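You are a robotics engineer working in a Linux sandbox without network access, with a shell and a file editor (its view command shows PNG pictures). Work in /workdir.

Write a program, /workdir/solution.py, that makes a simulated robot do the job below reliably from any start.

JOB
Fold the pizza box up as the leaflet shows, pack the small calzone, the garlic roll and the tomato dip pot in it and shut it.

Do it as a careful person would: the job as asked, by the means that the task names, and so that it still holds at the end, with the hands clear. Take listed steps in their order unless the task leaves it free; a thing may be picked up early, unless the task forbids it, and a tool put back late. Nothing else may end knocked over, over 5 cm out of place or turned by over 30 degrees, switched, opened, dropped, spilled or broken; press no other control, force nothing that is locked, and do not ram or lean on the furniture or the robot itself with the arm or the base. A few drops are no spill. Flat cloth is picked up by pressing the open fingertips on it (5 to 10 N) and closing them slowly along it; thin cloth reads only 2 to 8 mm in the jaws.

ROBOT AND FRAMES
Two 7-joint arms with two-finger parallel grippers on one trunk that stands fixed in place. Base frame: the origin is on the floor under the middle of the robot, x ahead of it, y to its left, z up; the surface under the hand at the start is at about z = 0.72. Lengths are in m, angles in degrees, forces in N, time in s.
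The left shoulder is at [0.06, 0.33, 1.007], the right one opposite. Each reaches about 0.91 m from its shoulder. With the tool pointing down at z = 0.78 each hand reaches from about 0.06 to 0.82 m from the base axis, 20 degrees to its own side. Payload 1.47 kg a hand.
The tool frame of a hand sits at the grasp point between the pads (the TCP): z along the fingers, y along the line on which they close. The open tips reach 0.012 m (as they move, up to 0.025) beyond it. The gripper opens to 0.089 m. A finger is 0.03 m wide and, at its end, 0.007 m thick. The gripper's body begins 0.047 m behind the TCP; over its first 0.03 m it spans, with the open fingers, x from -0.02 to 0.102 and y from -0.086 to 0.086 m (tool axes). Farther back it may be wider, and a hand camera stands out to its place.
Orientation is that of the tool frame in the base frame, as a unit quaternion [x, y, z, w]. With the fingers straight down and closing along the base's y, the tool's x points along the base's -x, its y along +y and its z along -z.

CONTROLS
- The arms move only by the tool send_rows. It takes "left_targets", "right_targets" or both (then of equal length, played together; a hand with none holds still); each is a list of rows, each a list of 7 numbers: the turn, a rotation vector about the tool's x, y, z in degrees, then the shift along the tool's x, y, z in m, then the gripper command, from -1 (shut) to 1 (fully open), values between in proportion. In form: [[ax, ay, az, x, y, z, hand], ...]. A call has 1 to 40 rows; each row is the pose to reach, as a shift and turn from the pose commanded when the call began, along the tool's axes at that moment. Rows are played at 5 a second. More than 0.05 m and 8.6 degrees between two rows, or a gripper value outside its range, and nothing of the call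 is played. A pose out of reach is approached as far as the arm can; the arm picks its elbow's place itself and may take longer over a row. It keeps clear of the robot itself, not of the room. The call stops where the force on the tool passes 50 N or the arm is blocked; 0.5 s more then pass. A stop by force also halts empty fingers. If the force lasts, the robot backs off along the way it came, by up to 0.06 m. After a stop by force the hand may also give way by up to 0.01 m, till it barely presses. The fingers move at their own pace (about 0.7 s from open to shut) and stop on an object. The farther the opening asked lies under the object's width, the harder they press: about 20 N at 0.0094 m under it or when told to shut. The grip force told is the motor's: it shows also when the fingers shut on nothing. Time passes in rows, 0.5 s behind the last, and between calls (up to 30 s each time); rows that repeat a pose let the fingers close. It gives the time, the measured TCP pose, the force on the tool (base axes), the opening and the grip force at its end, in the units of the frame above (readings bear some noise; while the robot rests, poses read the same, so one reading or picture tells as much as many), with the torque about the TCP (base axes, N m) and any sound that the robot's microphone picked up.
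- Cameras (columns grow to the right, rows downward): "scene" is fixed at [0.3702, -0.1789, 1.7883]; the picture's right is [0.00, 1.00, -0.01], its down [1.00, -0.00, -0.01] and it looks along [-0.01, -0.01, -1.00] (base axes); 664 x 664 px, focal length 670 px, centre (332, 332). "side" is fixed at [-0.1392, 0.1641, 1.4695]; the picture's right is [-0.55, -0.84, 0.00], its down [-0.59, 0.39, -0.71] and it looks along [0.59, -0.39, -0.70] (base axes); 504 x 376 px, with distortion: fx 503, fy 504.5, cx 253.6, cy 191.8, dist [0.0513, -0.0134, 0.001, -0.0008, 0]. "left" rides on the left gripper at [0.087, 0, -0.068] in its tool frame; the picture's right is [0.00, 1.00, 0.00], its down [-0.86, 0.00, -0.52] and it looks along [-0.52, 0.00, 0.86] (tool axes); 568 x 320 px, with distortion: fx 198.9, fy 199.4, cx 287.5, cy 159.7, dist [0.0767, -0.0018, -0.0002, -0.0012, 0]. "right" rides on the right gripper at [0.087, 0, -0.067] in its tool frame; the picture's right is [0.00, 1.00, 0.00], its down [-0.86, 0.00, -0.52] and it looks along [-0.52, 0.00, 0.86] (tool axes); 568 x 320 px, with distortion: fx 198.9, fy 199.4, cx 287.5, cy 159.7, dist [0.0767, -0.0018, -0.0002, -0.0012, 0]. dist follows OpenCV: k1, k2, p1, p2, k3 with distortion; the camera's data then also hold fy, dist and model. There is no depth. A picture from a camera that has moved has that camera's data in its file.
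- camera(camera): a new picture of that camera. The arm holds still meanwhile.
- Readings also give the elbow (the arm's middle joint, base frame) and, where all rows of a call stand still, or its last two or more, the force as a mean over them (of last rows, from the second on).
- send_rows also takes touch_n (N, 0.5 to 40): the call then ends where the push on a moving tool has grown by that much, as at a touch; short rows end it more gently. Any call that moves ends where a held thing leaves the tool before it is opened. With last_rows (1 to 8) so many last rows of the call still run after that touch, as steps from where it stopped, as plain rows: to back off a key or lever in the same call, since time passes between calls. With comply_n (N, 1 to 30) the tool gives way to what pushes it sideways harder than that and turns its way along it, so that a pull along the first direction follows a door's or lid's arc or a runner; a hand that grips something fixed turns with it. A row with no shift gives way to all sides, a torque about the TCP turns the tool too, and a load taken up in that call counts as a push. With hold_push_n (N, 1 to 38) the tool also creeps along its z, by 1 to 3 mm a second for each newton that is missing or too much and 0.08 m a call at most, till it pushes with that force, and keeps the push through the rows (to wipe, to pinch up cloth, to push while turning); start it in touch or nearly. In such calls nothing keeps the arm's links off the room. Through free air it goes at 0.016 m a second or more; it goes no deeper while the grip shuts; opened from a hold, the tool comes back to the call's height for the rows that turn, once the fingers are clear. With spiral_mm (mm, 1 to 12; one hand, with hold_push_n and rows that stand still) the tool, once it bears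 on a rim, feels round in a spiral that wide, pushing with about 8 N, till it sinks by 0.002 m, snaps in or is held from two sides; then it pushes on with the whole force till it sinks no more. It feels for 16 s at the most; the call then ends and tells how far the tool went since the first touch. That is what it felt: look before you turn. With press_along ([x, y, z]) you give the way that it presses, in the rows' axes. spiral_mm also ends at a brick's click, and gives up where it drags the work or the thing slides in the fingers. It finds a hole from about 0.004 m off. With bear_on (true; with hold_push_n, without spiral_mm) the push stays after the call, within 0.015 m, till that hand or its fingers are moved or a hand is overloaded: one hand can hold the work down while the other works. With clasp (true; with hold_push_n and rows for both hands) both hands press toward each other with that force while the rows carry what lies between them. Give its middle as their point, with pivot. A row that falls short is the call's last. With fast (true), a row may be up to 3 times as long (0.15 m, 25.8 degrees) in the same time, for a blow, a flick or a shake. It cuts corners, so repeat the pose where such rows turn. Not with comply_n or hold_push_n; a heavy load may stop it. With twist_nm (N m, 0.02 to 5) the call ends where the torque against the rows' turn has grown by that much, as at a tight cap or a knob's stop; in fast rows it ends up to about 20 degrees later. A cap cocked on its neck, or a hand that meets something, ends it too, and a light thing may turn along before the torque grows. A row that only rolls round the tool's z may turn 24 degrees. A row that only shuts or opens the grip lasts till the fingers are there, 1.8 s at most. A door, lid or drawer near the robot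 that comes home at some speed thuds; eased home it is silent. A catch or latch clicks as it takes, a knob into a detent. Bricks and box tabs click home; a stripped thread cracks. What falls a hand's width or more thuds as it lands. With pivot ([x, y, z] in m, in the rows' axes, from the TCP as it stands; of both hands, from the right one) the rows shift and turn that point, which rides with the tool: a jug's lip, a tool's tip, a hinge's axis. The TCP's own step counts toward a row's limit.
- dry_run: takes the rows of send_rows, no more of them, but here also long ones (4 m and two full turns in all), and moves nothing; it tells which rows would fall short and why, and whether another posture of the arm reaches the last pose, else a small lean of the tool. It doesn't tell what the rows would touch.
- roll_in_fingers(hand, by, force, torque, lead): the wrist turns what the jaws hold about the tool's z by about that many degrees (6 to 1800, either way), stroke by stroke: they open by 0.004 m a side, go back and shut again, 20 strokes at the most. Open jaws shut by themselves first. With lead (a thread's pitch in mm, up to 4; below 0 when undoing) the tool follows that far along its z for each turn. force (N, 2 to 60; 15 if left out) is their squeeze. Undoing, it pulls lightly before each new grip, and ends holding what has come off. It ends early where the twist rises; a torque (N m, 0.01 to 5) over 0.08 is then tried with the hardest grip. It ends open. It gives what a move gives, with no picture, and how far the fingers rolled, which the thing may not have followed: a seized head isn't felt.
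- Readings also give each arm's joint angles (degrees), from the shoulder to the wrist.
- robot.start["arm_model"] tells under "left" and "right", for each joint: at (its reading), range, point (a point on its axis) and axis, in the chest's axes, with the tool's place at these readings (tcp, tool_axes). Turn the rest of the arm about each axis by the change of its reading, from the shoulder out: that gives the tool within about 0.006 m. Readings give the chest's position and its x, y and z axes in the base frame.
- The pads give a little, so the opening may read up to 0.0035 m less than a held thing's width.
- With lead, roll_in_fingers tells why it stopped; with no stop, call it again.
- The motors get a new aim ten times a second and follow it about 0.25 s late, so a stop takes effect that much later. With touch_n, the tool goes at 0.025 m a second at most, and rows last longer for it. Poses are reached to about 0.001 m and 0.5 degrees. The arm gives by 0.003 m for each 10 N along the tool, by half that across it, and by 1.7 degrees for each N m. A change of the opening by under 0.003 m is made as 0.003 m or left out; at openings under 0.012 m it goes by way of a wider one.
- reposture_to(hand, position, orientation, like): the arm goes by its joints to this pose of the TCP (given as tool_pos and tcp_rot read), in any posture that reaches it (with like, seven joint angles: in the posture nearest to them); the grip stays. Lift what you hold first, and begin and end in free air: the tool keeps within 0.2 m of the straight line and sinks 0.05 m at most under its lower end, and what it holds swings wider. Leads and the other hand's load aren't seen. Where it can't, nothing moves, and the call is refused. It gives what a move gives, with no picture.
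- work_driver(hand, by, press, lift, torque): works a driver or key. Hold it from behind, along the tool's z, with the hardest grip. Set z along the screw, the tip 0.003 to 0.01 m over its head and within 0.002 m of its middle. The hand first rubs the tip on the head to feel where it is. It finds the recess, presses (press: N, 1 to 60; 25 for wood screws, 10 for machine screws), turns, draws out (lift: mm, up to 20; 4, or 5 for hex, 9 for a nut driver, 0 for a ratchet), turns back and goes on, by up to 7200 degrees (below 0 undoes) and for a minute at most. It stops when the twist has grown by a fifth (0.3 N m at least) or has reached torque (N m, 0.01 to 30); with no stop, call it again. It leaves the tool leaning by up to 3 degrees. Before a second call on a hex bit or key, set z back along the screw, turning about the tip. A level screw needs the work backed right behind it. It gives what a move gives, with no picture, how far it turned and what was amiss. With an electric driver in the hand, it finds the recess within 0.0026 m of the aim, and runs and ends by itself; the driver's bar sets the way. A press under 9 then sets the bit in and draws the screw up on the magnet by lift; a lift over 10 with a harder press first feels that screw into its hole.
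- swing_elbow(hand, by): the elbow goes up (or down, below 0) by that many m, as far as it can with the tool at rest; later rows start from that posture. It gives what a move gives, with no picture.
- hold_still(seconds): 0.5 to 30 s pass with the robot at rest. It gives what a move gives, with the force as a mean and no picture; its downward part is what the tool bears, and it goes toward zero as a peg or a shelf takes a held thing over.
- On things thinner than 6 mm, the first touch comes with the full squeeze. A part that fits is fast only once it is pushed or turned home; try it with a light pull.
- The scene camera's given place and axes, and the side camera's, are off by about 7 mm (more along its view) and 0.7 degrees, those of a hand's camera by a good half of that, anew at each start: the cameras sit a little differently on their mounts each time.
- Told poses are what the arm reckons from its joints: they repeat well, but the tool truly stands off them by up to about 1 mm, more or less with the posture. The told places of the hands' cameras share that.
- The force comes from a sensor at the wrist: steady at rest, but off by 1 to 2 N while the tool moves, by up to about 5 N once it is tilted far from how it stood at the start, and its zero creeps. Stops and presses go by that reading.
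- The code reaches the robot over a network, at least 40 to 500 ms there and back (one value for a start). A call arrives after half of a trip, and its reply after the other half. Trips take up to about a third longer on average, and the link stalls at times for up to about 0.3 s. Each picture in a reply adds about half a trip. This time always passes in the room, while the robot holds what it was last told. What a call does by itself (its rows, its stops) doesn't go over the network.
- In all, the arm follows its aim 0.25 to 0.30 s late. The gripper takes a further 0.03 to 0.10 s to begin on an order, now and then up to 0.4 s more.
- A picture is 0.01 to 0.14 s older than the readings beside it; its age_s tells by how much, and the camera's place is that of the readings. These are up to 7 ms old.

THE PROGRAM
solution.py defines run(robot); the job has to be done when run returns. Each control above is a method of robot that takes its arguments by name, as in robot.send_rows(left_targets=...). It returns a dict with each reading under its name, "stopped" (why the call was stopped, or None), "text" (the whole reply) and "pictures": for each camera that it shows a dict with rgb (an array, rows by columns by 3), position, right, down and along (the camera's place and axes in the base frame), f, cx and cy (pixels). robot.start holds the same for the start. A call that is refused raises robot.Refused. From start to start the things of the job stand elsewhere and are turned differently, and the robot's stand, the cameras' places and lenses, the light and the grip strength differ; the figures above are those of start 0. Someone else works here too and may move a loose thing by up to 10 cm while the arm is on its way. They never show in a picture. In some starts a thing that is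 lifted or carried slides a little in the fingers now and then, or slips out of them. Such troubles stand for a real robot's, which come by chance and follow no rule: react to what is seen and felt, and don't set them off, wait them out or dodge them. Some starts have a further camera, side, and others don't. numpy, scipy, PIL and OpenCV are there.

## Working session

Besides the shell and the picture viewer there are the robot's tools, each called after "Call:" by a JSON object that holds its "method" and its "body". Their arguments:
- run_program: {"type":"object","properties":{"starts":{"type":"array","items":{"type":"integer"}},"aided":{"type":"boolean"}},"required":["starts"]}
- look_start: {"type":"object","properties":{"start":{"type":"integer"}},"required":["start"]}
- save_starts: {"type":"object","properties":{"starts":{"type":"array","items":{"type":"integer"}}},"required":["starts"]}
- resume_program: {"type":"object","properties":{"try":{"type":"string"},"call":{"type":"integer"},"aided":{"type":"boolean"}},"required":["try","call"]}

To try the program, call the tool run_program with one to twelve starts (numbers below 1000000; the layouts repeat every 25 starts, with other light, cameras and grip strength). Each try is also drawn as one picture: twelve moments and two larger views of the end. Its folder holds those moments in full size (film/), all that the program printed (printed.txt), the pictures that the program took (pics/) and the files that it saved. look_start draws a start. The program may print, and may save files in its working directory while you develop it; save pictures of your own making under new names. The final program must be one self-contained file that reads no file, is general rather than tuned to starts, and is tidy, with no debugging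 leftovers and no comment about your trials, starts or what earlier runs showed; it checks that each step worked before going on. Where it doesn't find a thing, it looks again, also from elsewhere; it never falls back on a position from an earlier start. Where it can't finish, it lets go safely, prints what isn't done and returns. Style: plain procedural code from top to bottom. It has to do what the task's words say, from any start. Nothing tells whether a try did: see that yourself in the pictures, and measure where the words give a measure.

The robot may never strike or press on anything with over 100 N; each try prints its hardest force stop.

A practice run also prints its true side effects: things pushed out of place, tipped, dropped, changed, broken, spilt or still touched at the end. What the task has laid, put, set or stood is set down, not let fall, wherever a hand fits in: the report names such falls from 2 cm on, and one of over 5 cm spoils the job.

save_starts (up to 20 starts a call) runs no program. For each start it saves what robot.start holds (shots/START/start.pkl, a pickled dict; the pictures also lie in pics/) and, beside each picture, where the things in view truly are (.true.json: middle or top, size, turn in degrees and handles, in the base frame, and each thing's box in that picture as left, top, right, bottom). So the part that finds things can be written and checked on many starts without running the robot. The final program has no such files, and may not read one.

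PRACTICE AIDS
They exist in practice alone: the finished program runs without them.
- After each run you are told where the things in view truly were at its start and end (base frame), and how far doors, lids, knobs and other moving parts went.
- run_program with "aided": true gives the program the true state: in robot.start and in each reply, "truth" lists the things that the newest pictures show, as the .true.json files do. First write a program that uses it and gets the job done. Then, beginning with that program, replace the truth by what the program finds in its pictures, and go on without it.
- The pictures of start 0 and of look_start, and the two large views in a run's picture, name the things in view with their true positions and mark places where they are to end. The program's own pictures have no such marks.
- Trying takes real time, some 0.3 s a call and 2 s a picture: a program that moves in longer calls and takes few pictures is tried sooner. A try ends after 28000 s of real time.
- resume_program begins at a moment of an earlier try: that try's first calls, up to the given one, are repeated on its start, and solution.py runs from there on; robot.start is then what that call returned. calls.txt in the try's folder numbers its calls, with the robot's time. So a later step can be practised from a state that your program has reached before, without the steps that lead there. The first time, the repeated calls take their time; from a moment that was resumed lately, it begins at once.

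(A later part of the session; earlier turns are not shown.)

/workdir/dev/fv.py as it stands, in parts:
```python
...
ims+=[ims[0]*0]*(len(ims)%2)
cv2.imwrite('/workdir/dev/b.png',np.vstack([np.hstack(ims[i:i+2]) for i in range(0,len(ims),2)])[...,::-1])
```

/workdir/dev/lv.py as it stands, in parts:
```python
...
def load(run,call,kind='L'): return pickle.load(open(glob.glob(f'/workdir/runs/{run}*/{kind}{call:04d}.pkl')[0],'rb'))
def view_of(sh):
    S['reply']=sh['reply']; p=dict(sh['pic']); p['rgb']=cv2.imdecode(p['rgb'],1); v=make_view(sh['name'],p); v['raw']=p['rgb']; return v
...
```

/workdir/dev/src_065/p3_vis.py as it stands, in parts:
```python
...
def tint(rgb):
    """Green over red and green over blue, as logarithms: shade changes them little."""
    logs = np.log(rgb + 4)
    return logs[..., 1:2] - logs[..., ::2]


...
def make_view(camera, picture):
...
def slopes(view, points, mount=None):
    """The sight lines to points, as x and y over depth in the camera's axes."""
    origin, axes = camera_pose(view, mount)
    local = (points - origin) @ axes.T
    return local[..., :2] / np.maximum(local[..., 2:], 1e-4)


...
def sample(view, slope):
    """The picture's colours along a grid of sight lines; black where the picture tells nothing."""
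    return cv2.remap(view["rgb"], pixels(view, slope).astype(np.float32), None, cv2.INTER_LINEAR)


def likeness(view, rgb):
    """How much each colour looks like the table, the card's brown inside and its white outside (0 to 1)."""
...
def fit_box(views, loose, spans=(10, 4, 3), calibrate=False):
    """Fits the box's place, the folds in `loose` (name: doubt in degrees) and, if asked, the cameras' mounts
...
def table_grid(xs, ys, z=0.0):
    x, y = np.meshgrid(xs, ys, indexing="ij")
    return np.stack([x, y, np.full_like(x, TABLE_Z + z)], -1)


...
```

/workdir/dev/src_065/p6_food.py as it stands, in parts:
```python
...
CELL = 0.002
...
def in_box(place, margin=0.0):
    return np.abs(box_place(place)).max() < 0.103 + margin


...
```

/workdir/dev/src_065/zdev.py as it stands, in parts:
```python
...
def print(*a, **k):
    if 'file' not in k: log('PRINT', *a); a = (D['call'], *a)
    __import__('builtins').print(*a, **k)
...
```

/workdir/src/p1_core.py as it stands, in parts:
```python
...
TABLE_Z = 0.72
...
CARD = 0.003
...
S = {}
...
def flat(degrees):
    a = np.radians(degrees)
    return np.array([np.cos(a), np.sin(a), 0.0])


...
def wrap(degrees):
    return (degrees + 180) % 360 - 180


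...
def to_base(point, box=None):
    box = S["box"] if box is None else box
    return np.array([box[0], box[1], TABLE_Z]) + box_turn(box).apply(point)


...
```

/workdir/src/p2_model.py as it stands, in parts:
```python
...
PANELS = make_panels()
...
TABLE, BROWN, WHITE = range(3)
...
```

View /workdir/runs/066_start2158/film.png

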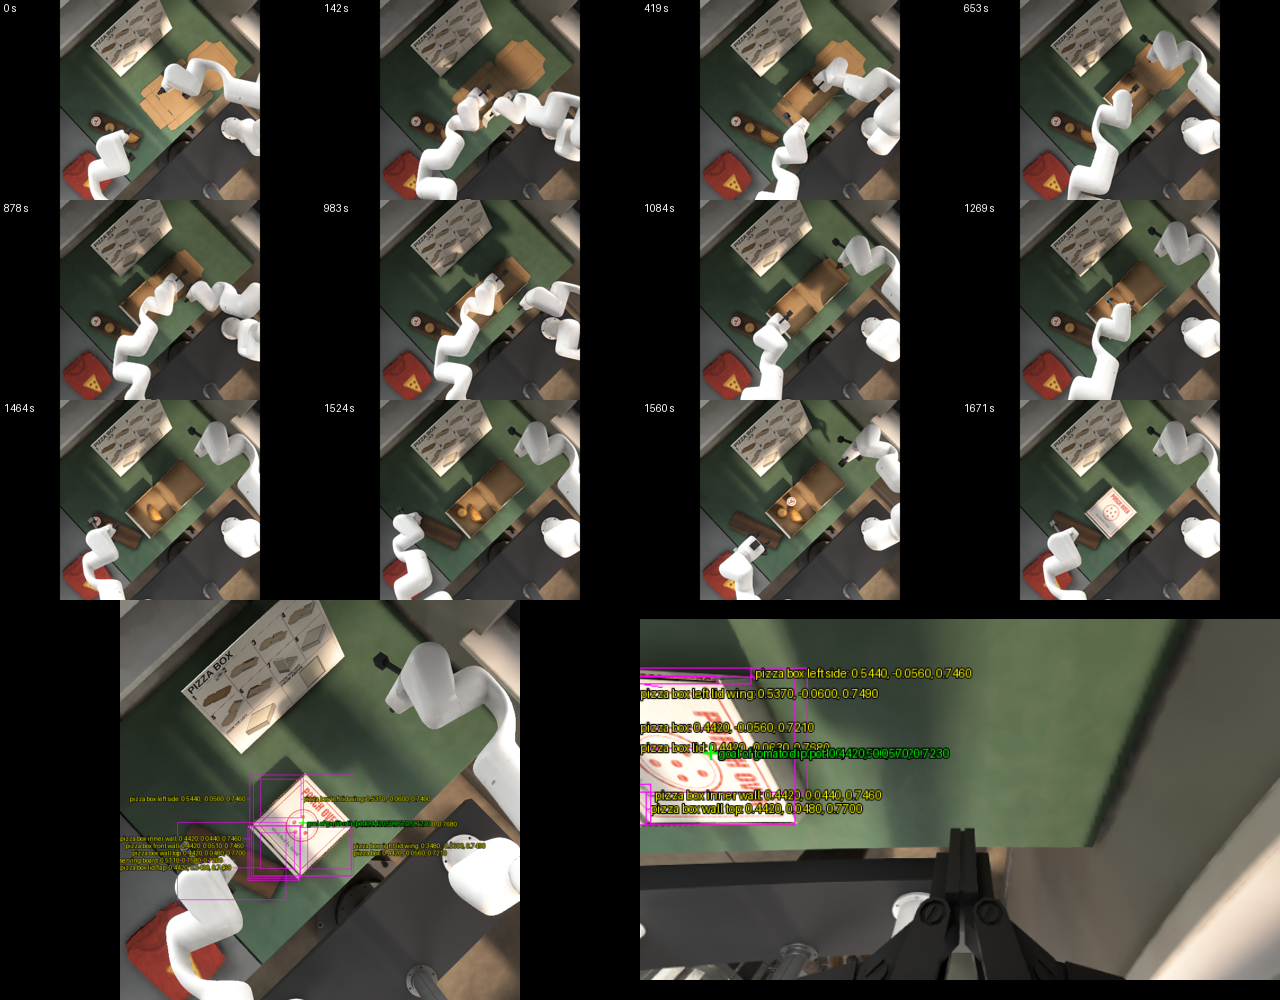

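```bash
cd /workdir; ls runs/066_start2158 runs/066_start2158/film; ls runs/066_start2158/pics | tail -90 | tr '\n' ' '; head -5 runs/066_start2158/calls.txt | cut -c1-250; grep -n -i -E "thud|left the tool|heard" runs/066_start2158/calls.txt | cut -c1-200 | tail
```

```text
runs/066_start2158:
calls.txt
film
film.png
pics
printed.txt
solution.py

runs/066_start2158/film:
00_0s.png
01_142s.png
02_419s.png
03_653s.png
04_878s.png
05_983s.png
06_1084s.png
07_1269s.png
08_1464s.png
09_1524s.png
10_1560s.png
11_1671s.png
802_scene.json 802_scene.png 803_left.json 803_left.png 804_right.json 804_right.png 811_left.json 811_left.png 813_left.json 813_left.png 814_scene.json 814_scene.png 815_left.json 815_left.png 816_right.json 816_right.png 818_left.json 818_left.png 820_left.json 820_left.png 821_scene.json 821_scene.png 822_left.json 822_left.png 823_right.json 823_right.png 825_left.json 825_left.png 829_scene.json 829_scene.png 830_left.json 830_left.png 831_right.json 831_right.png 837_left.json 837_left.png 839_left.json 839_left.png 840_scene.json 840_scene.png 841_left.json 841_left.png 842_right.json 842_right.png 844_left.json 844_left.png 846_left.json 846_left.png 847_scene.json 847_scene.png 848_left.json 848_left.png 849_right.json 849_right.png 851_left.json 851_left.png 855_scene.json 855_scene.png 856_left.json 856_left.png 857_right.json 857_right.png 860_scene.json 860_scene.png 861_left.json 861_left.png 862_right.json 862_right.png 868_left.json 868_left.png 870_left.json 870_left.png 871_scene.json 871_scene.png 872_left.json 872_left.png 873_right.json 873_right.png 876_scene.json 876_scene.png 877_left.json 877_left.png 878_right.json 878_right.png 909_scene.json 909_scene.png 910_left.json 910_left.png 911_right.json 911_right.png 1 5.8 s reposture_to
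2 6.2 s camera
3 10.5 s reposture_to
4 10.9 s camera
5 13.2 s send_rows
```

```bash
cd /workdir; cat > dev/sheet.py <<'E'
import sys,glob,cv2,numpy as np,re
run,cam,a,b=sys.argv[1],sys.argv[2],int(sys.argv[3]),int(sys.argv[4]); cols=int(sys.argv[5]) if len(sys.argv)>5 else 5
fs=[f for f in sorted(glob.glob(f'/workdir/runs/{run}/pics/*_{cam}.png')) if a<=int(re.search(r'(\d+)_\w+.png',f).group(1))<=b]
W=1500//cols; ims=[]
for f in fs:
    im=cv2.imread(f); h,w=im.shape[:2]
    if cam!='scene': im=im[:,w//2-200:w//2+200]
    im=cv2.resize(im,(W,int(W*im.shape[0]/im.shape[1])),interpolation=cv2.INTER_AREA); cv2.putText(im,f.split('/')[-1][:3],(3,16),0,.6,(0,255,255),2); ims.append(im)
while len(ims)%cols: ims.append(ims[0]*0)
cv2.imwrite('/workdir/dev/b.png',np.vstack([np.hstack(ims[i:i+cols]) for i in range(0,len(ims),cols)])); print(len(fs))
E
awk '$2>1050 && $2<1500' runs/066_start2158/calls.txt | awk '{printf "%s:%s:%s ",$1,$2,substr($4,1,1)}'; echo; ls runs/066_start2158/pics/*_left.png | sed 's/.*\///; s/_left.png//' | tail -62 | tr '\n' ' '
```

```text
563:1053.5:h 564:1056.4:h 565:1058.3:s 566:1060.0:s 567:1061.3:s 568:1061.7:c 569:1062.3:c 570:1062.8:c 571:1066.6:s 572:1068.2:s 573:1069.5:s 574:1073.6:s 575:1077.1:s 576:1079.0:s 577:1083.3:s 578:1083.7:c 579:1084.3:c 580:1084.8:c 581:1087.3:s 582:1088.8:s 583:1090.1:s 584:1091.4:s 585:1092.7:s 586:1094.0:s 587:1094.4:c 588:1095.0:c 589:1095.5:c 590:1097.7:s 591:1099.2:s 592:1105.2:s 593:1109.3:s 594:1114.1:h 595:1118.2:s 596:1119.7:s 597:1120.8:s 598:1125.2:s 599:1127.0:s 600:1136.0:s 601:1139.1:s 602:1145.0:h 603:1151.4:s 604:1152.5:s 605:1154.2:s 606:1155.6:s 607:1156.7:s 608:1157.8:s 609:1162.0:s 610:1164.7:s 611:1168.2:s 612:1169.4:s 613:1171.3:r 614:1171.7:c 615:1172.3:c 616:1172.8:c 617:1176.2:s 618:1176.6:c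 619:1178.8:s 620:1179.2:c 621:1181.5:s 622:1181.9:c 623:1183.8:s 624:1184.2:c 625:1186.1:s 626:1186.5:c 627:1188.8:s 628:1189.2:c 629:1191.9:s 630:1192.2:c 631:1194.2:s 632:1194.6:c 633:1197.1:s 634:1197.4:c 635:1199.6:s 636:1200.0:c 637:1200.7:c 638:1201.3:c 639:1201.9:c 640:1204.3:s 641:1204.8:c 642:1209.4:s 643:1211.5:s 644:1212.8:s 645:1214.1:s 646:1215.4:s 647:1216.7:s 648:1218.0:s 649:1222.9:s 650:1223.3:c 651:1223.9:c 652:1224.4:c 653:1228.7:s 654:1232.8:s 655:1235.3:s 656:1237.0:s 657:1238.7:s 658:1239.9:s 659:1240.2:c 660:1242.4:s 661:1242.7:c 662:1245.5:s 663:1245.9:c 664:1248.6:s 665:1249.0:c 666:1250.9:s 667:1251.3:c 668:1254.4:s 669:1254.7:c 670:1257.7:s 671:1258.0:c 672:1260.5:s 673:1260.9:c 674:1264.2:s 675:1265.3:s 676:1265.7:c 677:1267.8:s 678:1268.1:c 679:1268.8:c 680:1269.4:c 681:1269.9:c 682:1272.2:s 683:1279.5:s 684:1284.4:s 685:1285.9:s 686:1287.6:s 687:1289.3:s 688:1290.5:s 689:1290.9:c 690:1293.0:s 691:1293.3:c 692:1294.1:c 693:1294.7:c 694:1295.2:c 695:1299.3:s 696:1306.0:s 697:1310.7:s 698:1312.2:s 699:1313.9:s 700:1317.4:s 701:1318.6:s 702:1318.9:c 703:1321.0:s 704:1321.3:c 705:1324.2:s 706:1324.6:c 707:1326.9:s 708:1327.2:c 709:1330.0:s 710:1330.3:c 711:1333.0:s 712:1333.3:c 713:1336.0:s 714:1336.4:c 715:1338.0:s 716:1338.3:c 717:1341.6:s 718:1341.9:c 719:1345.1:s 720:1346.3:s 721:1346.6:c 722:1348.7:s 723:1349.1:c 724:1349.8:c 725:1350.4:c 726:1350.9:c 727:1355.1:s 728:1361.2:s 729:1366.1:s 730:1367.6:s 731:1369.3:s 732:1372.8:s 733:1373.2:c 734:1375.3:s 735:1375.7:c 736:1376.4:c 737:1377.1:c 738:1377.6:c 739:1381.7:s 740:1388.3:s 741:1392.5:s 742:1394.0:s 743:1395.7:s 744:1399.2:s 745:1399.6:c 746:1401.7:s 747:1402.0:c 748:1404.9:s 749:1405.3:c 750:1407.8:s 751:1408.1:c 752:1411.0:s 753:1411.4:c 754:1414.0:s 755:1414.4:c 756:1417.1:s 757:1417.4:c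 758:1419.0:s 759:1419.4:c 760:1422.6:s 761:1423.0:c 762:1426.1:s 763:1426.6:c 764:1428.7:s 765:1429.0:c 766:1429.8:c 767:1430.4:c 768:1431.0:c 769:1435.3:s 770:1441.5:s 771:1446.6:s 772:1448.1:s 773:1449.8:s 774:1453.3:s 775:1453.7:c 776:1455.8:s 777:1456.2:c 778:1456.9:c 779:1457.5:c 780:1458.0:c 781:1461.2:s 782:1461.5:c 783:1463.5:s 784:1463.8:c 785:1464.4:c 786:1465.0:c 787:1465.6:c 788:1467.8:s 789:1468.1:c 790:1472.6:s 791:1474.5:s 792:1480.6:s 793:1481.0:c 794:1481.6:c 795:1482.1:c 796:1486.4:s 797:1490.6:s 798:1493.1:s 799:1494.8:s 800:1497.2:s 801:1497.6:c 802:1499.5:s 803:1499.9:c 
697 699 701 703 705 707 709 712 714 716 725 727 729 738 740 742 744 746 748 750 752 754 757 759 761 769 771 773 781 783 785 787 789 791 793 795 797 799 801 803 811 813 815 818 820 822 825 830 837 839 841 844 846 848 851 856 861 868 870 872 877 910 
```

```bash
cd /workdir; python3 dev/sheet.py 066_start2158 left 652 822 7
```

```text
60
```

View /workdir/dev/b.png

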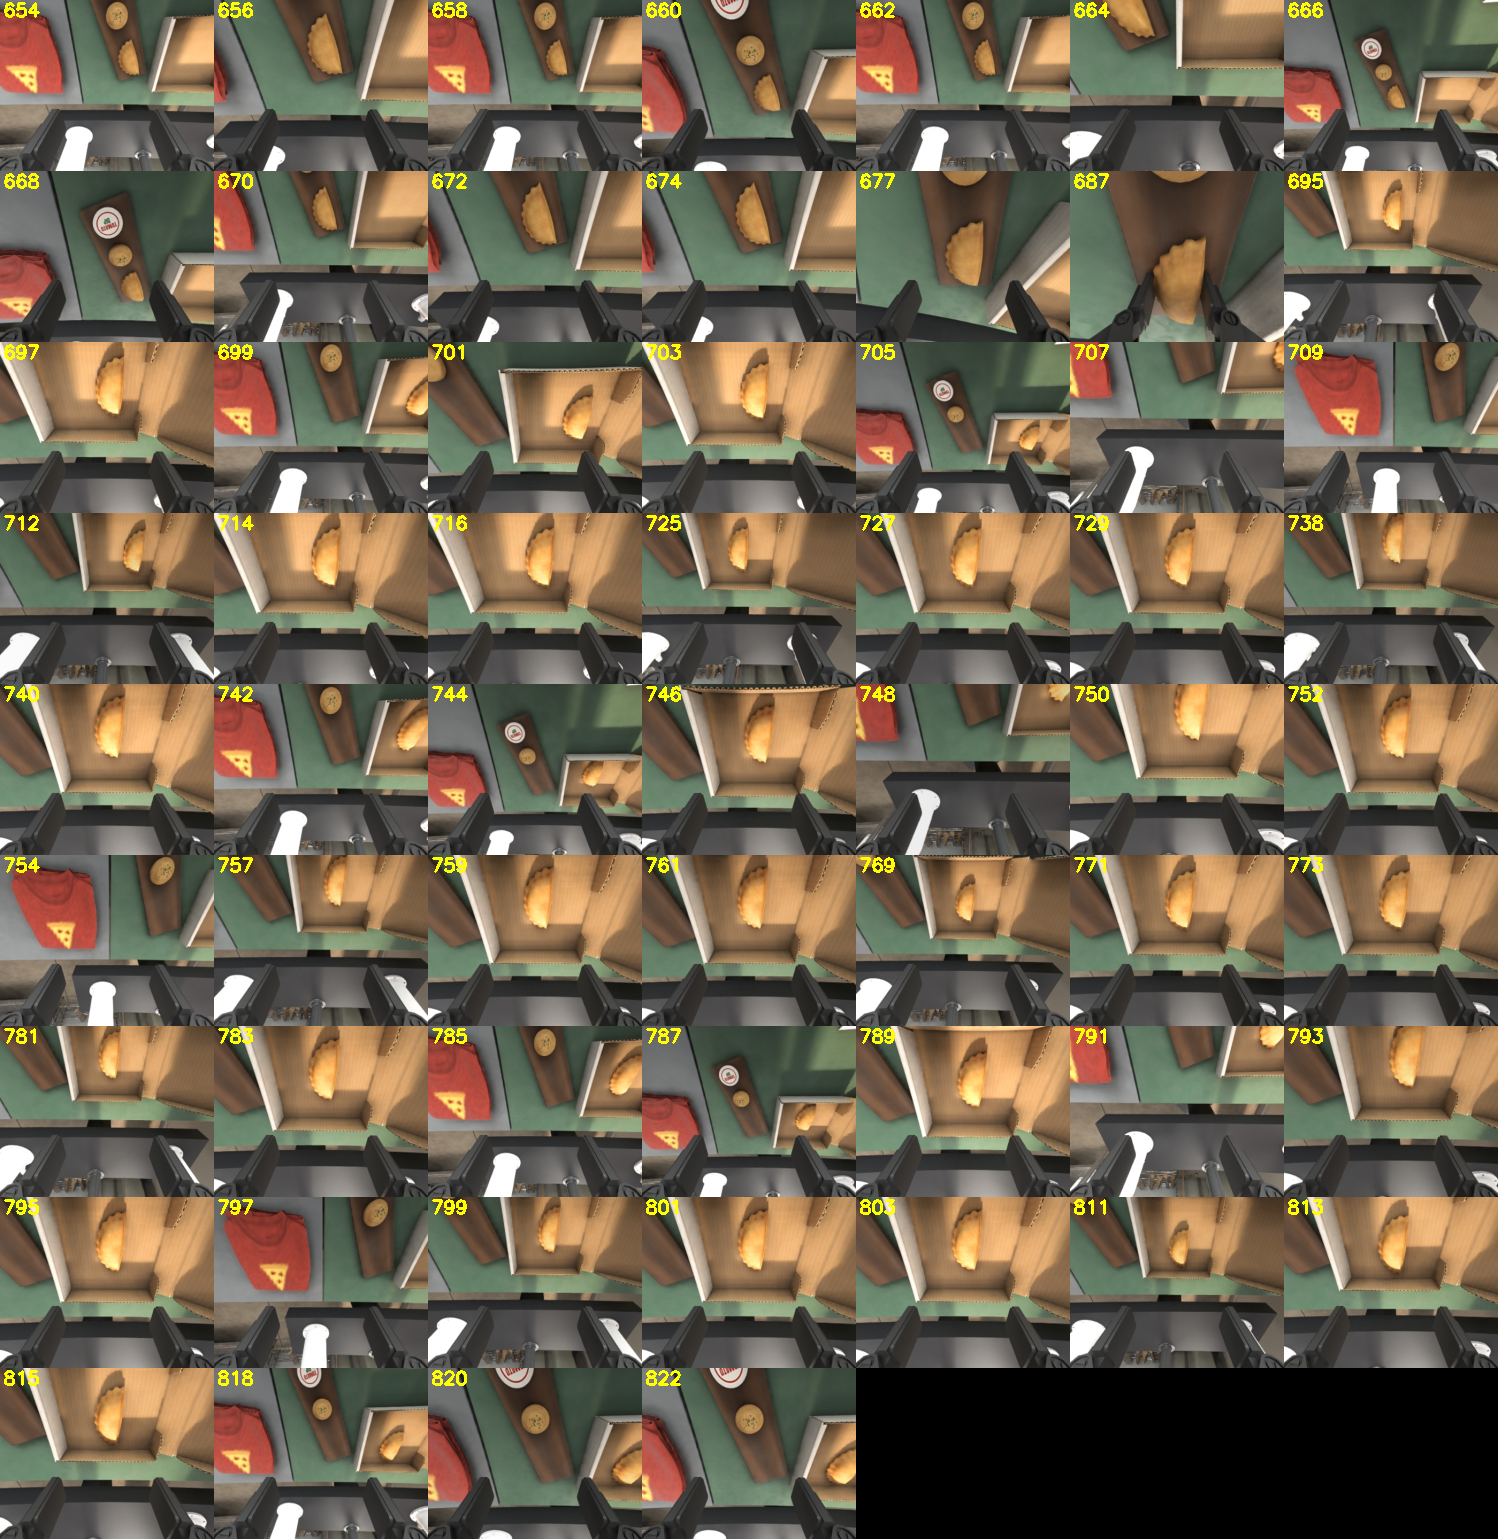

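```bash
cd /workdir; cat runs/066_start2158/pics/697_left.json; python3 - <<'E'
import cv2,numpy as np
ims=[]
for n in (697,714,740,783):
    im=cv2.imread(f'runs/066_start2158/pics/{n}_left.png'); rgb=im[...,::-1].astype(np.float32)
    L=np.log(rgb+4); t=L[...,1:2]-L[...,::2]
    c=cv2.blur(rgb,(5,5))[::4,::4]; Lc=np.log(c+4); tc=Lc[...,1:2]-Lc[...,::2]; g=(tc[...,0]>.02)&(tc.sum(-1)>.28)
    sh=np.median(tc[g],0)-[.25,.15]; print(n,sh,np.median(c[g][:,1]),g.sum())
    t=t-sh
    ob=np.clip((t[...,1]-.1)/.6*255,0,255).astype(np.uint8); orr=np.clip((t[...,0]+.5)/.6*255,0,255).astype(np.uint8)
    gold=(np.clip((t[...,1]-.33)/.07,0,1)*255).astype(np.uint8)
    row=np.hstack([im[20:200,200:400],cv2.applyColorMap(ob,cv2.COLORMAP_TURBO)[20:200,200:400],cv2.applyColorMap(orr,cv2.COLORMAP_TURBO)[20:200,200:400],np.dstack([gold]*3)[20:200,200:400]])
    ims.append(cv2.resize(row,None,fx=1.7,fy=1.7))
    if n==697:
        for x in range(255,330,5): print(x,rgb[85,x],t[85,x].round(2))
cv2.imwrite('dev/b.png',np.vstack(ims))
E
```

```text
{"position": [0.4861, -0.099, 0.9572], "right": [0.0009, -1.0, -0.001], "down": [-0.8553, -0.0013, 0.5181], "along": [-0.5181, 0.0004, -0.8553], "f": 198.9, "cx": 287.5, "cy": 159.7, "fy": 199.4, "dist": [0.0767, -0.0018, -0.0002, -0.0012, 0], "model": "radial", "age_s": 0.016}697 [-0.05495214  0.04330168] 143.96 1223
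255 [252. 194. 131.] [-0.2   0.34]
260 [239. 179. 117.] [-0.23  0.37]
265 [233. 151.  71.] [-0.37  0.68]
270 [193. 121.  53.] [-0.4   0.74]
275 [253. 180.  90.] [-0.28  0.63]
280 [255. 186.  97.] [-0.25  0.59]
285 [255. 200. 109.] [-0.18  0.55]
290 [254. 200. 110.] [-0.18  0.54]
295 [255. 208. 117.] [-0.15  0.52]
300 [255. 206. 115.] [-0.15  0.52]
305 [255. 199. 106.] [-0.19  0.57]
310 [235. 159.  75.] [-0.33  0.68]
315 [226. 165. 102.] [-0.25  0.42]
320 [217. 163. 106.] [-0.23  0.37]
325 [228. 171. 114.] [-0.23  0.35]
714 [-0.05584383  0.04325399] 141.24 1253
740 [-0.05188131  0.03769264] 141.12 1421
783 [-0.05149317  0.03932772] 134.96 1489
```

View /workdir/dev/b.png

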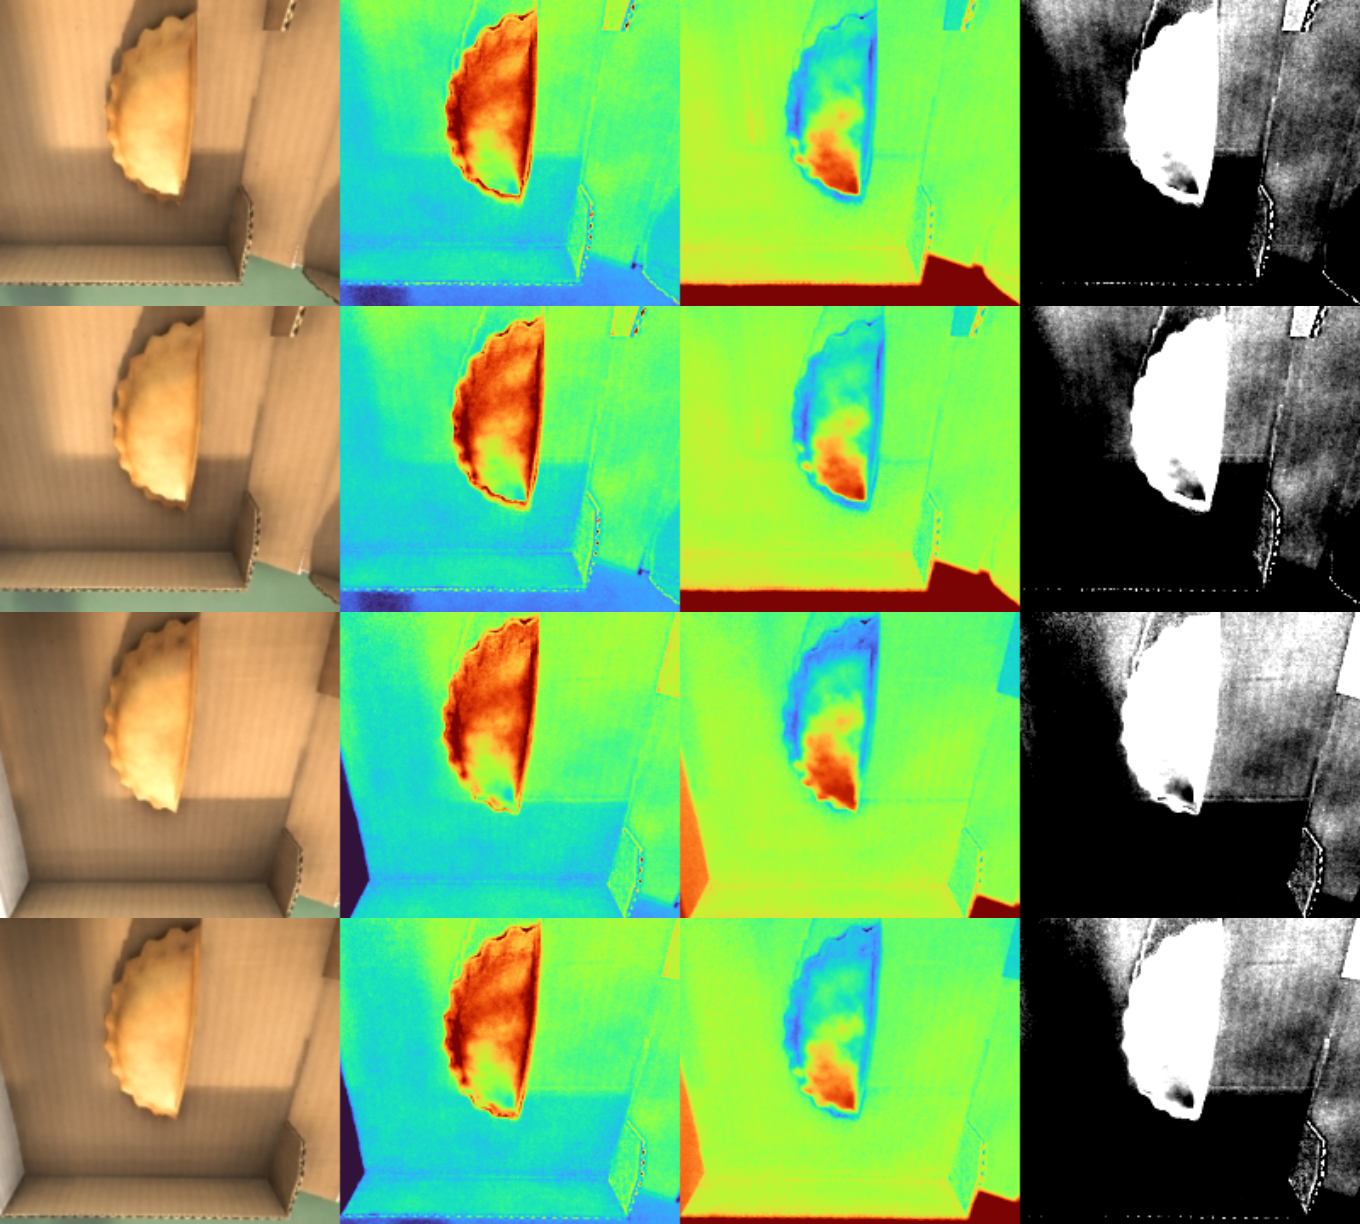

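```bash
cd /workdir; cat dev/fv.py; cat dev/vt.py | head -50; ls -d runs/06[2-5]* | tr '\n' ' '; ls runs/06[25]*/F*.pkl | wc -l
```

```text
exec(open('/workdir/dev/lv.py').read())
ims=[]
for c in sys.argv[2:]:
    r=load(sys.argv[1],int(c),'F'); S.clear(); S.update(r['S']); v=view_of(r['shot']); ims.append(cv2.putText(v['raw'].copy(),c,(5,25),0,.8,(255,0,255),2))
ims+=[ims[0]*0]*(len(ims)%2)
cv2.imwrite('/workdir/dev/b.png',np.vstack([np.hstack(ims[i:i+2]) for i in range(0,len(ims),2)])[...,::-1])
import sys; sys.path.insert(0,'/workdir/dev')
from kv import *
import cv2
from scipy.optimize import least_squares
for f in ('core.py','model.py','vis.py'): exec(open('/workdir/dev/'+f).read())
np.set_printoptions(precision=3,suppress=True,linewidth=200)
S['mount']={c:np.zeros(6) for c in ('left','right','scene','side')}
TN={'front':'front wall','top':'wall top','inner':'inner wall','back':'back wall','lid':'lid','flap':'lid flap'}
for a,b in (('far','left'),('near','right')):
    TN.update({a+' wall':b+' side',a+' front ear':b+' front ear',a+' back ear':b+' back ear',a+' wing':b+' lid wing'})
PIV={'front':(0,.1066),'back':(0,-.1065),'far wall':(.1015,0),'near wall':(-.1015,0),'top':(0,.1547),'inner':(0,.1613),'lid':(0,-.1545),'flap':(0,-.358)}
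def truth_of(k,fresh=False):
    T={t['name']:t for t in k['truth']} if fresh else k['all']
    folds={n:T.get('pizza box '+t,{}).get('now',0) for n,t in TN.items()}; folds.update({'far tab':0,'near tab':0})
    b=T.get('pizza box') or k['all']['pizza box']; box=np.array([*b['centre'][:2],wrap(b['yaw']-180)])
    cur={t['name'] for t in k['truth']}
    use=[n for n in PIV if 'pizza box '+TN[n] in T and (('pizza box '+TN[n]) in cur or max(map(abs,folds.values()))<1)]
    def res(p):
        fr=panel_frames(p,folds); r=[(p[2]-box[2])*.001,*(p[:2]-box[:2])]
        for n in use: r+=list((fr[n][0]@[*PIV[n],.0015]+fr[n][1]-T['pizza box '+TN[n]]['pivot'])[:2])
        return np.array(r)*1000
    return least_squares(res,box,x_scale=[.001,.001,.1]).x,folds
def view_of(k):
    S['reply']=k['reply']; return make_view(k['name'],k)
def fresh():
    for k in list(S):
        del S[k]
    S['mount']={c:np.zeros(6) for c in ('left','right','scene','side')}; S['folds']={n:0.0 for n in PANELS}
def overlay(views,scale=1):
    matches,miss=S['dbg']; o=[]; i=0; fr=panel_frames(S['box'],S['folds'])
    for v,m in zip(views,matches):
        im=cv2.resize(v['rgb'].astype(np.uint8),None,fx=scale,fy=scale,interpolation=cv2.INTER_CUBIC)
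        for p,e in zip(pixels(v,m[1]),miss[i:i+len(m[0])]):
            cv2.circle(im,tuple(((p+.5)*scale).astype(int)),1,(0,255,255) if abs(e)<.7 else (255,255,0) if abs(e)<1.5 else (255,0,0),-1)
        i+=len(m[0]); o.append(im)
    return o
runs/062_start1 runs/062_start11 runs/062_start13 runs/062_start14 runs/062_start2 runs/062_start3 runs/062_start5 runs/062_start9 runs/063_start11 runs/064_start11 runs/065_start15 runs/065_start16 runs/065_start17 runs/065_start18 runs/065_start19 runs/065_start20 runs/065_start21 runs/065_start22 runs/065_start23 runs/065_start24 423
```

```bash
cd /workdir; cat dev/lv.py | head -30; cat > dev/fe.py <<'E'
# offline test of spot_food variants on saved F files
import sys; argv=sys.argv; sys.argv=['x']
exec(open('/workdir/dev/lv.py').read().split("if __name__")[0])
E
```

```text
"""helpers: exec(open('dev/lv.py').read()); rec=load(run,call); vs=views(rec); sheet(vs)"""
import glob,pickle,sys
exec(''.join(open(f).read() for f in sorted(glob.glob('/workdir/src/p[0-9]*.py'))))
np.set_printoptions(precision=4,suppress=True,linewidth=200)
def load(run,call,kind='L'): return pickle.load(open(glob.glob(f'/workdir/runs/{run}*/{kind}{call:04d}.pkl')[0],'rb'))
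def view_of(sh):
    S['reply']=sh['reply']; p=dict(sh['pic']); p['rgb']=cv2.imdecode(p['rgb'],1); v=make_view(sh['name'],p); v['raw']=p['rgb']; return v
def views(rec,which='before',first=0,n=3):
    S.clear(); S.update(pickle.loads(pickle.dumps(rec[which]))); return [view_of(s) for s in rec['shots'][first:first+n]]
def draw(v,span=3,raw=False):
    im=(v['raw']*.45+v['rgb']*.55).astype(np.uint8); im=cv2.resize(im,None,fx=2,fy=2)
    if raw: return im
    fr=panel_frames(S['box'],S['folds']); ch,t,n,c=match_edges(v,fr,span)
    al=pixels(v,slopes(v,edge_points(fr,np.arange(len(EDGES[0])))))
    for p in al[::2]: cv2.circle(im,tuple(((p+.25)*2).astype(int)),1,(0,0,255),-1)
    for p in pixels(v,t): cv2.circle(im,tuple(((p+.25)*2).astype(int)),1,(255,255,0),-1)
    cv2.putText(im,f"{v['camera']} {len(ch)}/{c}",(5,25),0,.9,(255,0,255),2); return im
def sheet(vs,out='/workdir/dev/b.png',**k):
    ims=[draw(v,**k) for v in vs]; sc=[i for i,v in zip(ims,vs) if v['camera']=='scene']; hs=[cv2.resize(i,(710,400),interpolation=cv2.INTER_AREA) for i,v in zip(ims,vs) if v['camera']!='scene']
    cols=[]
    if sc:
        v=[v for v in vs if v['camera']=='scene'][0]; c=(pixels(v,slopes(v,to_base([0,-.08,0])))*2).astype(int); x0=np.clip(c[0]-330,0,1328-660); y0=np.clip(c[1]-400,0,1328-800); cols.append(sc[0][y0:y0+800,x0:x0+660])
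    hs+= [np.zeros((400,710,3),np.uint8)]*(len(hs)%2); cols+=[np.vstack(hs[i:i+2]) for i in range(0,len(hs),2)]
    cv2.imwrite(out,np.hstack(cols)[...,::-1])
if __name__=='__main__' and len(sys.argv)>2 and sys.argv[0].endswith('lv.py'):
    rec=load(sys.argv[1],int(sys.argv[2])); vs=views(rec,sys.argv[3] if len(sys.argv)>3 else 'after'); print({k:round(float(a)) for k,a in S['folds'].items()},S['box']); sheet(vs)
```

```bash
cd /workdir; cat > dev/fe.py <<'E'
exec(open('/workdir/dev/lv.py').read())
import collections
NM={'calzone':'small calzone','dip pot':'tomato dip pot','garlic roll':'garlic roll'}
for run in sorted(glob.glob('/workdir/runs/06[25]_*')):
    st=collections.defaultdict(list)
    for f in sorted(glob.glob(run+'/F*.pkl')):
        r=pickle.load(open(f,'rb'))
        if r['reach']>.15 or r['name']=='dip pot': continue
        S.clear(); S.update(r['S']); v=view_of(r['shot']); t=r['T'][NM[r['name']]]
        c=np.array(t['centre'][:2]); xs,ys=(m+np.arange(-40,41)*CELL for m in c)
        g=table_grid(xs,ys,t['centre'][2]-TABLE_Z); rgb=sample(v,slopes(v,g)); ob=(tint(rgb)-v['light'][0])[...,1]
        d=np.hypot(*(g[...,:2]-c).transpose(2,0,1)); ins=(d<.018)&(rgb.min(-1)>0)
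        if ins.sum()>20: st[r['name']].append(np.percentile(ob[ins],[5,50]))
        g=np.array([[to_base([x,y,CARD]) for x in np.arange(-.09,.09,.01)] for y in np.arange(-.09,.09,.01)])
        if r['name']=='calzone' and not in_box(c):
            rgb=sample(v,slopes(v,g)); ob=(tint(rgb)-v['light'][0])[...,1]; ok=rgb.min(-1)>0
            if ok.sum()>30: st['card'].append(np.percentile(ob[ok],[50,95]))
    print(run[-11:],' '.join(f"{k} {np.min(a,0).round(2)} {np.max(a,0).round(2)}" for k,a in st.items()))
E
python3 dev/fe.py
```

```text
/062_start1 calzone [0.49 0.53] [0.51 0.54] card [0.04 0.3 ] [0.29 0.31] garlic roll [0.38 0.44] [0.4  0.44]
062_start11 calzone [0.49 0.52] [0.55 0.6 ] card [0.07 0.34] [0.32 0.35] garlic roll [0.38 0.46] [0.44 0.5 ]
062_start13 calzone [0.47 0.51] [0.49 0.53] card [0.28 0.3 ] [0.28 0.3 ] garlic roll [0.4  0.44] [0.4  0.45]
062_start14 calzone [0.5  0.53] [0.5  0.56] card [0.27 0.29] [0.29 0.32] garlic roll [0.4  0.45] [0.41 0.47]
/062_start2 calzone [0.5  0.52] [0.51 0.54] card [0.21 0.32] [0.3  0.33] garlic roll [0.4  0.44] [0.41 0.46]
/062_start3 calzone [0.51 0.53] [0.53 0.56] card [0.29 0.32] [0.29 0.32] garlic roll [0.4  0.45] [0.41 0.47]
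/062_start5 calzone [0.48 0.54] [0.51 0.55] card [0.31 0.33] [0.31 0.35] garlic roll [0.38 0.46] [0.41 0.48]
/062_start9 calzone [0.5  0.54] [0.52 0.55] card [0.28 0.31] [0.3  0.33] garlic roll [0.39 0.45] [0.42 0.47]
065_start15 calzone [0.49 0.53] [0.5  0.55] card [0.29 0.33] [0.3  0.34] garlic roll [0.4  0.45] [0.42 0.47]
065_start16 calzone [0.5  0.56] [0.51 0.57] card [0.03 0.31] [0.3  0.32] garlic roll [0.41 0.47] [0.42 0.48]
065_start17 calzone [0.51 0.54] [0.52 0.54] card [0.29 0.31] [0.3  0.31] garlic roll [0.41 0.45] [0.42 0.46]
065_start18 calzone [0.51 0.54] [0.56 0.6 ] card [0.29 0.33] [0.29 0.34] garlic roll [0.45 0.49] [0.46 0.5 ]
065_start19 calzone [0.49 0.52] [0.51 0.53] card [0.29 0.32] [0.29 0.33] garlic roll [0.38 0.43] [0.41 0.44]
065_start20 calzone [0.53 0.57] [0.55 0.58] card [0.28 0.3 ] [0.28 0.31] garlic roll [0.34 0.46] [0.39 0.48]
065_start21 calzone [0.55 0.59] [0.58 0.61] card [0.26 0.31] [0.29 0.38] garlic roll [0.4  0.47] [0.41 0.49]
065_start22 card [0.   0.12] [0.29 0.33] calzone [0.51 0.54] [0.53 0.55] garlic roll [0.36 0.45] [0.39 0.45]
065_start23 calzone [0.53 0.57] [0.56 0.61] card [0.1  0.34] [0.3  0.35] garlic roll [0.43 0.5 ] [0.46 0.53]
065_start24 card [0.29 0.32] [0.3  0.33] calzone [0.49 0.52] [0.5  0.52] garlic roll [0.41 0.45] [0.41 0.46]
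```

Call:
{"method": "save_starts", "body": {"starts": [100,101,102,103,104,105,106,107,108,109,110,111,112,113,114,115,116,117,118,119]}}

```text
shots/100: start.pkl, pics/000_scene.true.json, pics/000_right.true.json, pics/000_left.true.json, pics/000_side.true.json
shots/101: start.pkl, pics/000_scene.true.json, pics/000_right.true.json, pics/000_left.true.json, pics/000_side.true.json
shots/102: start.pkl, pics/000_scene.true.json, pics/000_right.true.json, pics/000_left.true.json, pics/000_side.true.json
shots/103: start.pkl, pics/000_scene.true.json, pics/000_right.true.json, pics/000_left.true.json, pics/000_side.true.json
shots/104: start.pkl, pics/000_scene.true.json, pics/000_right.true.json, pics/000_left.true.json, pics/000_side.true.json
shots/105: start.pkl, pics/000_scene.true.json, pics/000_right.true.json, pics/000_left.true.json, pics/000_side.true.json
shots/106: start.pkl, pics/000_scene.true.json, pics/000_right.true.json, pics/000_left.true.json, pics/000_side.true.json
shots/107: start.pkl, pics/000_scene.true.json, pics/000_right.true.json, pics/000_left.true.json, pics/000_side.true.json
shots/108: start.pkl, pics/000_scene.true.json, pics/000_right.true.json, pics/000_left.true.json, pics/000_side.true.json
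shots/109: start.pkl, pics/000_scene.true.json, pics/000_right.true.json, pics/000_left.true.json, pics/000_side.true.json
shots/110: start.pkl, pics/000_scene.true.json, pics/000_right.true.json, pics/000_left.true.json, pics/000_side.true.json
shots/111: start.pkl, pics/000_scene.true.json, pics/000_right.true.json, pics/000_left.true.json, pics/000_side.true.json
shots/112: start.pkl, pics/000_scene.true.json, pics/000_right.true.json, pics/000_left.true.json, pics/000_side.true.json
shots/113: start.pkl, pics/000_scene.true.json, pics/000_right.true.json, pics/000_left.true.json, pics/000_side.true.json
shots/114: start.pkl, pics/000_scene.true.json, pics/000_right.true.json, pics/000_left.true.json, pics/000_side.true.json
shots/115: start.pkl, pics/000_scene.true.json, pics/000_right.true.json, pics/000_left.true.json, pics/000_side.true.json
shots/116: start.pkl, pics/000_scene.true.json, pics/000_right.true.json, pics/000_left.true.json, pics/000_side.true.json
shots/117: start.pkl, pics/000_scene.true.json, pics/000_right.true.json, pics/000_left.true.json, pics/000_side.true.json
shots/118: start.pkl, pics/000_scene.true.json, pics/000_right.true.json, pics/000_left.true.json, pics/000_side.true.json
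shots/119: start.pkl, pics/000_scene.true.json, pics/000_right.true.json, pics/000_left.true.json, pics/000_side.true.json
```

```bash
cd /workdir; ls shots/100 shots/100/pics; python3 - <<'E'
import json
t=json.load(open('shots/100/pics/000_scene.true.json')); print(type(t), len(t)); print(json.dumps(t[:3] if isinstance(t,list) else t)[:1200])
E
```

```text
shots/100:
pics
start.pkl

shots/100/pics:
000_left.json
000_left.png
000_left.true.json
000_right.json
000_right.png
000_right.true.json
000_scene.json
000_scene.png
000_scene.true.json
000_side.json
000_side.png
000_side.true.json
<class 'dict'> 2
{"time_s": 0.0, "things": [{"name": "pizza box", "centre": [0.405, -0.229, 0.721], "size": [0.203, 0.213, 0.003], "yaw": 166.0, "tilt": 0, "foot_top_z": [0.72, 0.723], "box": [231, 310, 380, 436]}, {"name": "small calzone", "centre": [0.524, 0.097, 0.748], "size": [0.054, 0.116, 0.032], "yaw": -84.0, "tilt": 0, "foot_top_z": [0.732, 0.764], "box": [494, 384, 536, 454]}, {"name": "pizza box inside", "top": [0.404, -0.231, 0.723], "size": [0.176, 0.176], "yaw": 166.0}, {"name": "garlic roll", "centre": [0.405, 0.086, 0.748], "size": [0.054, 0.054, 0.033], "yaw": 96.0, "tilt": 0, "foot_top_z": [0.732, 0.765], "box": [481, 332, 514, 364]}, {"name": "tomato dip pot", "centre": [0.323, 0.078, 0.748], "size": [0.053, 0.053, 0.032], "yaw": -84.0, "tilt": 0, "foot_top_z": [0.732, 0.764], "box": [472, 283, 505, 315]}, {"name": "serving board", "centre": [0.44, 0.089, 0.726], "size": [0.1, 0.3, 0.012], "yaw": -84.0, "tilt": 0, "foot_top_z": [0.72, 0.732], "box": [451, 282, 552, 467]}, {"name": "pizza box front wall", "centre": [0.437, -0.102, 0.721], "moves": "turns", "axis": [0.97, -0.25, 0.0], "pivot": [0.431, -0.126, 0.721], "now": -0.0, "shut_open": [90.0, 0.0], "box": [360, 317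, 409, 442
```

```bash
cd /workdir; cat > dev/light.py <<'E'
exec(open('/workdir/dev/lv.py').read())
import json,os
rows=[]
for d in sorted(glob.glob('/workdir/shots/*'),key=lambda d:int(d.split('/')[-1])):
    n=int(d.split('/')[-1])
    if n<int(sys.argv[1]): continue
    st=pickle.load(open(d+'/start.pkl','rb')); T={}
    for f in glob.glob(d+'/pics/*.true.json'):
        for t in json.load(open(f))['things']: T[t['name']]=t
    S.clear(); S.update(reply=st,mount={c:np.zeros(6) for c in ('scene','left','right')},folds={k:0. for k in PANELS})
    b=T['pizza box']; S['box']=np.array([*b['centre'][:2],wrap(b['yaw']-180)])
    vs=[make_view(c,st['pictures'][c]) for c in ('scene','left','right')]
    share=fit_box(vs,{},(12,8,4,3,3),calibrate=True)[0]
    s=f'{n:4d} fit{share:.2f}'
    for v in vs[:2]:
        sh,br=v['light']; s+=f" | {v['camera'][0]} sh{sh[0]:+.2f}{sh[1]:+.2f} br{br:3.0f}"
        g=np.array([[to_base([x,y,CARD]) for x in np.arange(-.09,.09,.01)] for y in np.arange(-.35,.2,.01)]); rgb=sample(v,slopes(v,g)); ok=rgb.min(-1)>0
        if ok.sum()>50:
            t=(tint(rgb)-sh)[ok]; s+=f" card{np.median(t[:,0]):+.2f},{np.percentile(t[:,1],20):.2f},{np.percentile(t[:,1],90):.2f} lk{likeness(v,rgb)[ok][:,BROWN].mean():.2f}"
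        for nm in ('garlic roll','tomato dip pot'):
            if nm not in T: continue
            c=np.array(T[nm]['centre'])+[0,0,.014]; g=np.array([[c+flat(a)*r for a in range(0,360,20)] for r in ((.004,.008,.012) if 'roll' in nm else (.012,.016,.02))]); rgb=sample(v,slopes(v,g)); ok=rgb.min(-1)>0
            if ok.mean()>.9: s+=f" roll{np.median((tint(rgb)-sh)[...,1]):.2f},{np.median(rgb[...,1])/br:.1f}" if 'roll' in nm else f" pot{np.percentile(rgb[...,1],70)/br:.1f}"
    print(s)
E
python3 dev/light.py 100
```

```text
 100 fit0.97 | s sh-0.03+0.02 br 93 card-0.16,0.28,0.30 lk0.98 roll0.45,1.6 pot2.7 | l sh-0.03+0.04 br111 card-0.15,0.28,0.31 lk0.98 roll0.43,1.4
 101 fit0.93 | s sh+0.02-0.05 br110 card-0.16,0.28,0.31 lk0.96 roll0.44,1.5 | l sh+0.05-0.04 br105 card-0.16,0.28,0.30 lk0.98 roll0.42,1.5 pot2.4
 102 fit0.81 | s sh+0.01+0.00 br 71 card-0.18,0.27,0.31 lk0.98 roll0.44,2.0 pot3.4 | l sh-0.05+0.06 br 84 card-0.16,0.27,0.30 lk0.99 roll0.43,1.9
 103 fit0.96 | s sh-0.01+0.12 br 51 card-0.21,0.26,0.32 lk0.99 roll0.48,2.9 pot4.9 | l sh+0.00+0.03 br100 card-0.17,0.25,0.32 lk0.98 roll0.46,1.6 pot2.5
 104 fit0.95 | s sh+0.02+0.01 br 58 card-0.18,0.27,0.30 lk0.99 roll0.47,2.2 pot3.4 | l sh+0.08-0.02 br 87 card-0.17,0.27,0.30 lk0.98 roll0.48,1.7 pot2.6
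 105 fit0.95 | s sh-0.02+0.08 br 59 card-0.18,0.27,0.31 lk0.97 | l sh-0.04+0.08 br 94 card-0.17,0.27,0.30 lk0.99 roll0.45,2.0
 106 fit0.88 | s sh-0.08+0.03 br 85 card-0.16,0.27,0.30 lk0.97 roll0.43,1.8 pot2.7 | l sh-0.02+0.00 br113 card-0.15,0.27,0.30 lk0.96 roll0.44,1.5
 107 fit0.95 | s sh+0.02+0.06 br 68 card-0.18,0.25,0.29 lk0.98 roll0.47,1.8 pot3.0 | l sh-0.01+0.05 br 97 card-0.16,0.27,0.29 lk0.98 roll0.47,1.6 pot2.3
 108 fit0.95 | s sh-0.02+0.07 br 70 card-0.18,0.27,0.34 lk0.98 roll0.48,2.0 pot2.7 | l sh-0.10+0.11 br 94 roll0.48,1.8 pot2.4
 109 fit0.79 | s sh-0.00+0.01 br 96 card-0.16,0.29,0.32 lk0.99 roll0.45,1.5 pot2.4 | l sh-0.03+0.01 br110 card-0.16,0.28,0.31 lk0.97 roll0.44,1.4
 110 fit0.91 | s sh-0.06+0.03 br 85 card-0.16,0.27,0.31 lk0.98 roll0.44,1.8 pot2.8 | l sh-0.02-0.00 br128 card-0.15,0.28,0.31 lk0.98 roll0.42,1.3 pot1.9
 111 fit0.86 | s sh-0.05+0.04 br107 card-0.19,0.27,0.32 lk0.91 roll0.45,1.8 pot2.4 | l sh-0.07+0.06 br149 roll0.44,1.4 pot1.7
 112 fit0.95 | s sh-0.01-0.02 br100 card-0.16,0.28,0.31 lk0.97 | l sh-0.06+0.03 br131 card-0.14,0.28,0.31 lk0.97 roll0.42,1.2 pot1.8
 113 fit0.92 | s sh-0.03+0.03 br 94 card-0.15,0.28,0.31 lk0.97 roll0.43,1.8 pot2.7 | l sh-0.03+0.02 br114 card-0.15,0.28,0.31 lk0.99 roll0.41,1.3 pot2.0
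 114 fit0.93 | s sh-0.00+0.04 br 69 card-0.18,0.26,0.30 lk0.98 roll0.46,2.1 pot3.6 | l sh-0.06+0.06 br 95 card-0.15,0.28,0.31 lk0.97 roll0.45,1.7
 115 fit0.92 | s sh+0.03+0.07 br 36 card-0.20,0.23,0.30 lk0.97 roll0.49,3.6 pot5.8 | l sh+0.11+0.00 br115 card-0.18,0.23,0.29 lk0.98 roll0.45,1.5 pot2.2
 116 fit0.81 | s sh-0.04+0.02 br 99 card-0.15,0.28,0.31 lk0.96 roll0.43,1.5 pot2.3 | l sh-0.01+0.01 br123 roll0.43,1.4 pot2.0
 117 fit0.95 | s sh-0.06+0.03 br 89 card-0.16,0.28,0.31 lk0.94 roll0.43,1.6 pot2.5 | l sh+0.03-0.01 br113 card-0.15,0.29,0.31 lk0.98 roll0.44,1.4 pot2.1
 118 fit0.98 | s sh-0.02+0.02 br 67 card-0.18,0.26,0.29 lk0.98 roll0.47,1.9 pot3.0 | l sh+0.01+0.03 br100 card-0.18,0.27,0.29 lk0.98 roll0.46,1.5 pot2.4
 119 fit0.93 | s sh+0.02+0.05 br 71 card-0.20,0.28,0.33 lk0.99 roll0.46,2.0 pot3.4 | l sh-0.06+0.11 br 92 card-0.19,0.28,0.32 lk0.99 roll0.45,1.5 pot2.3
```

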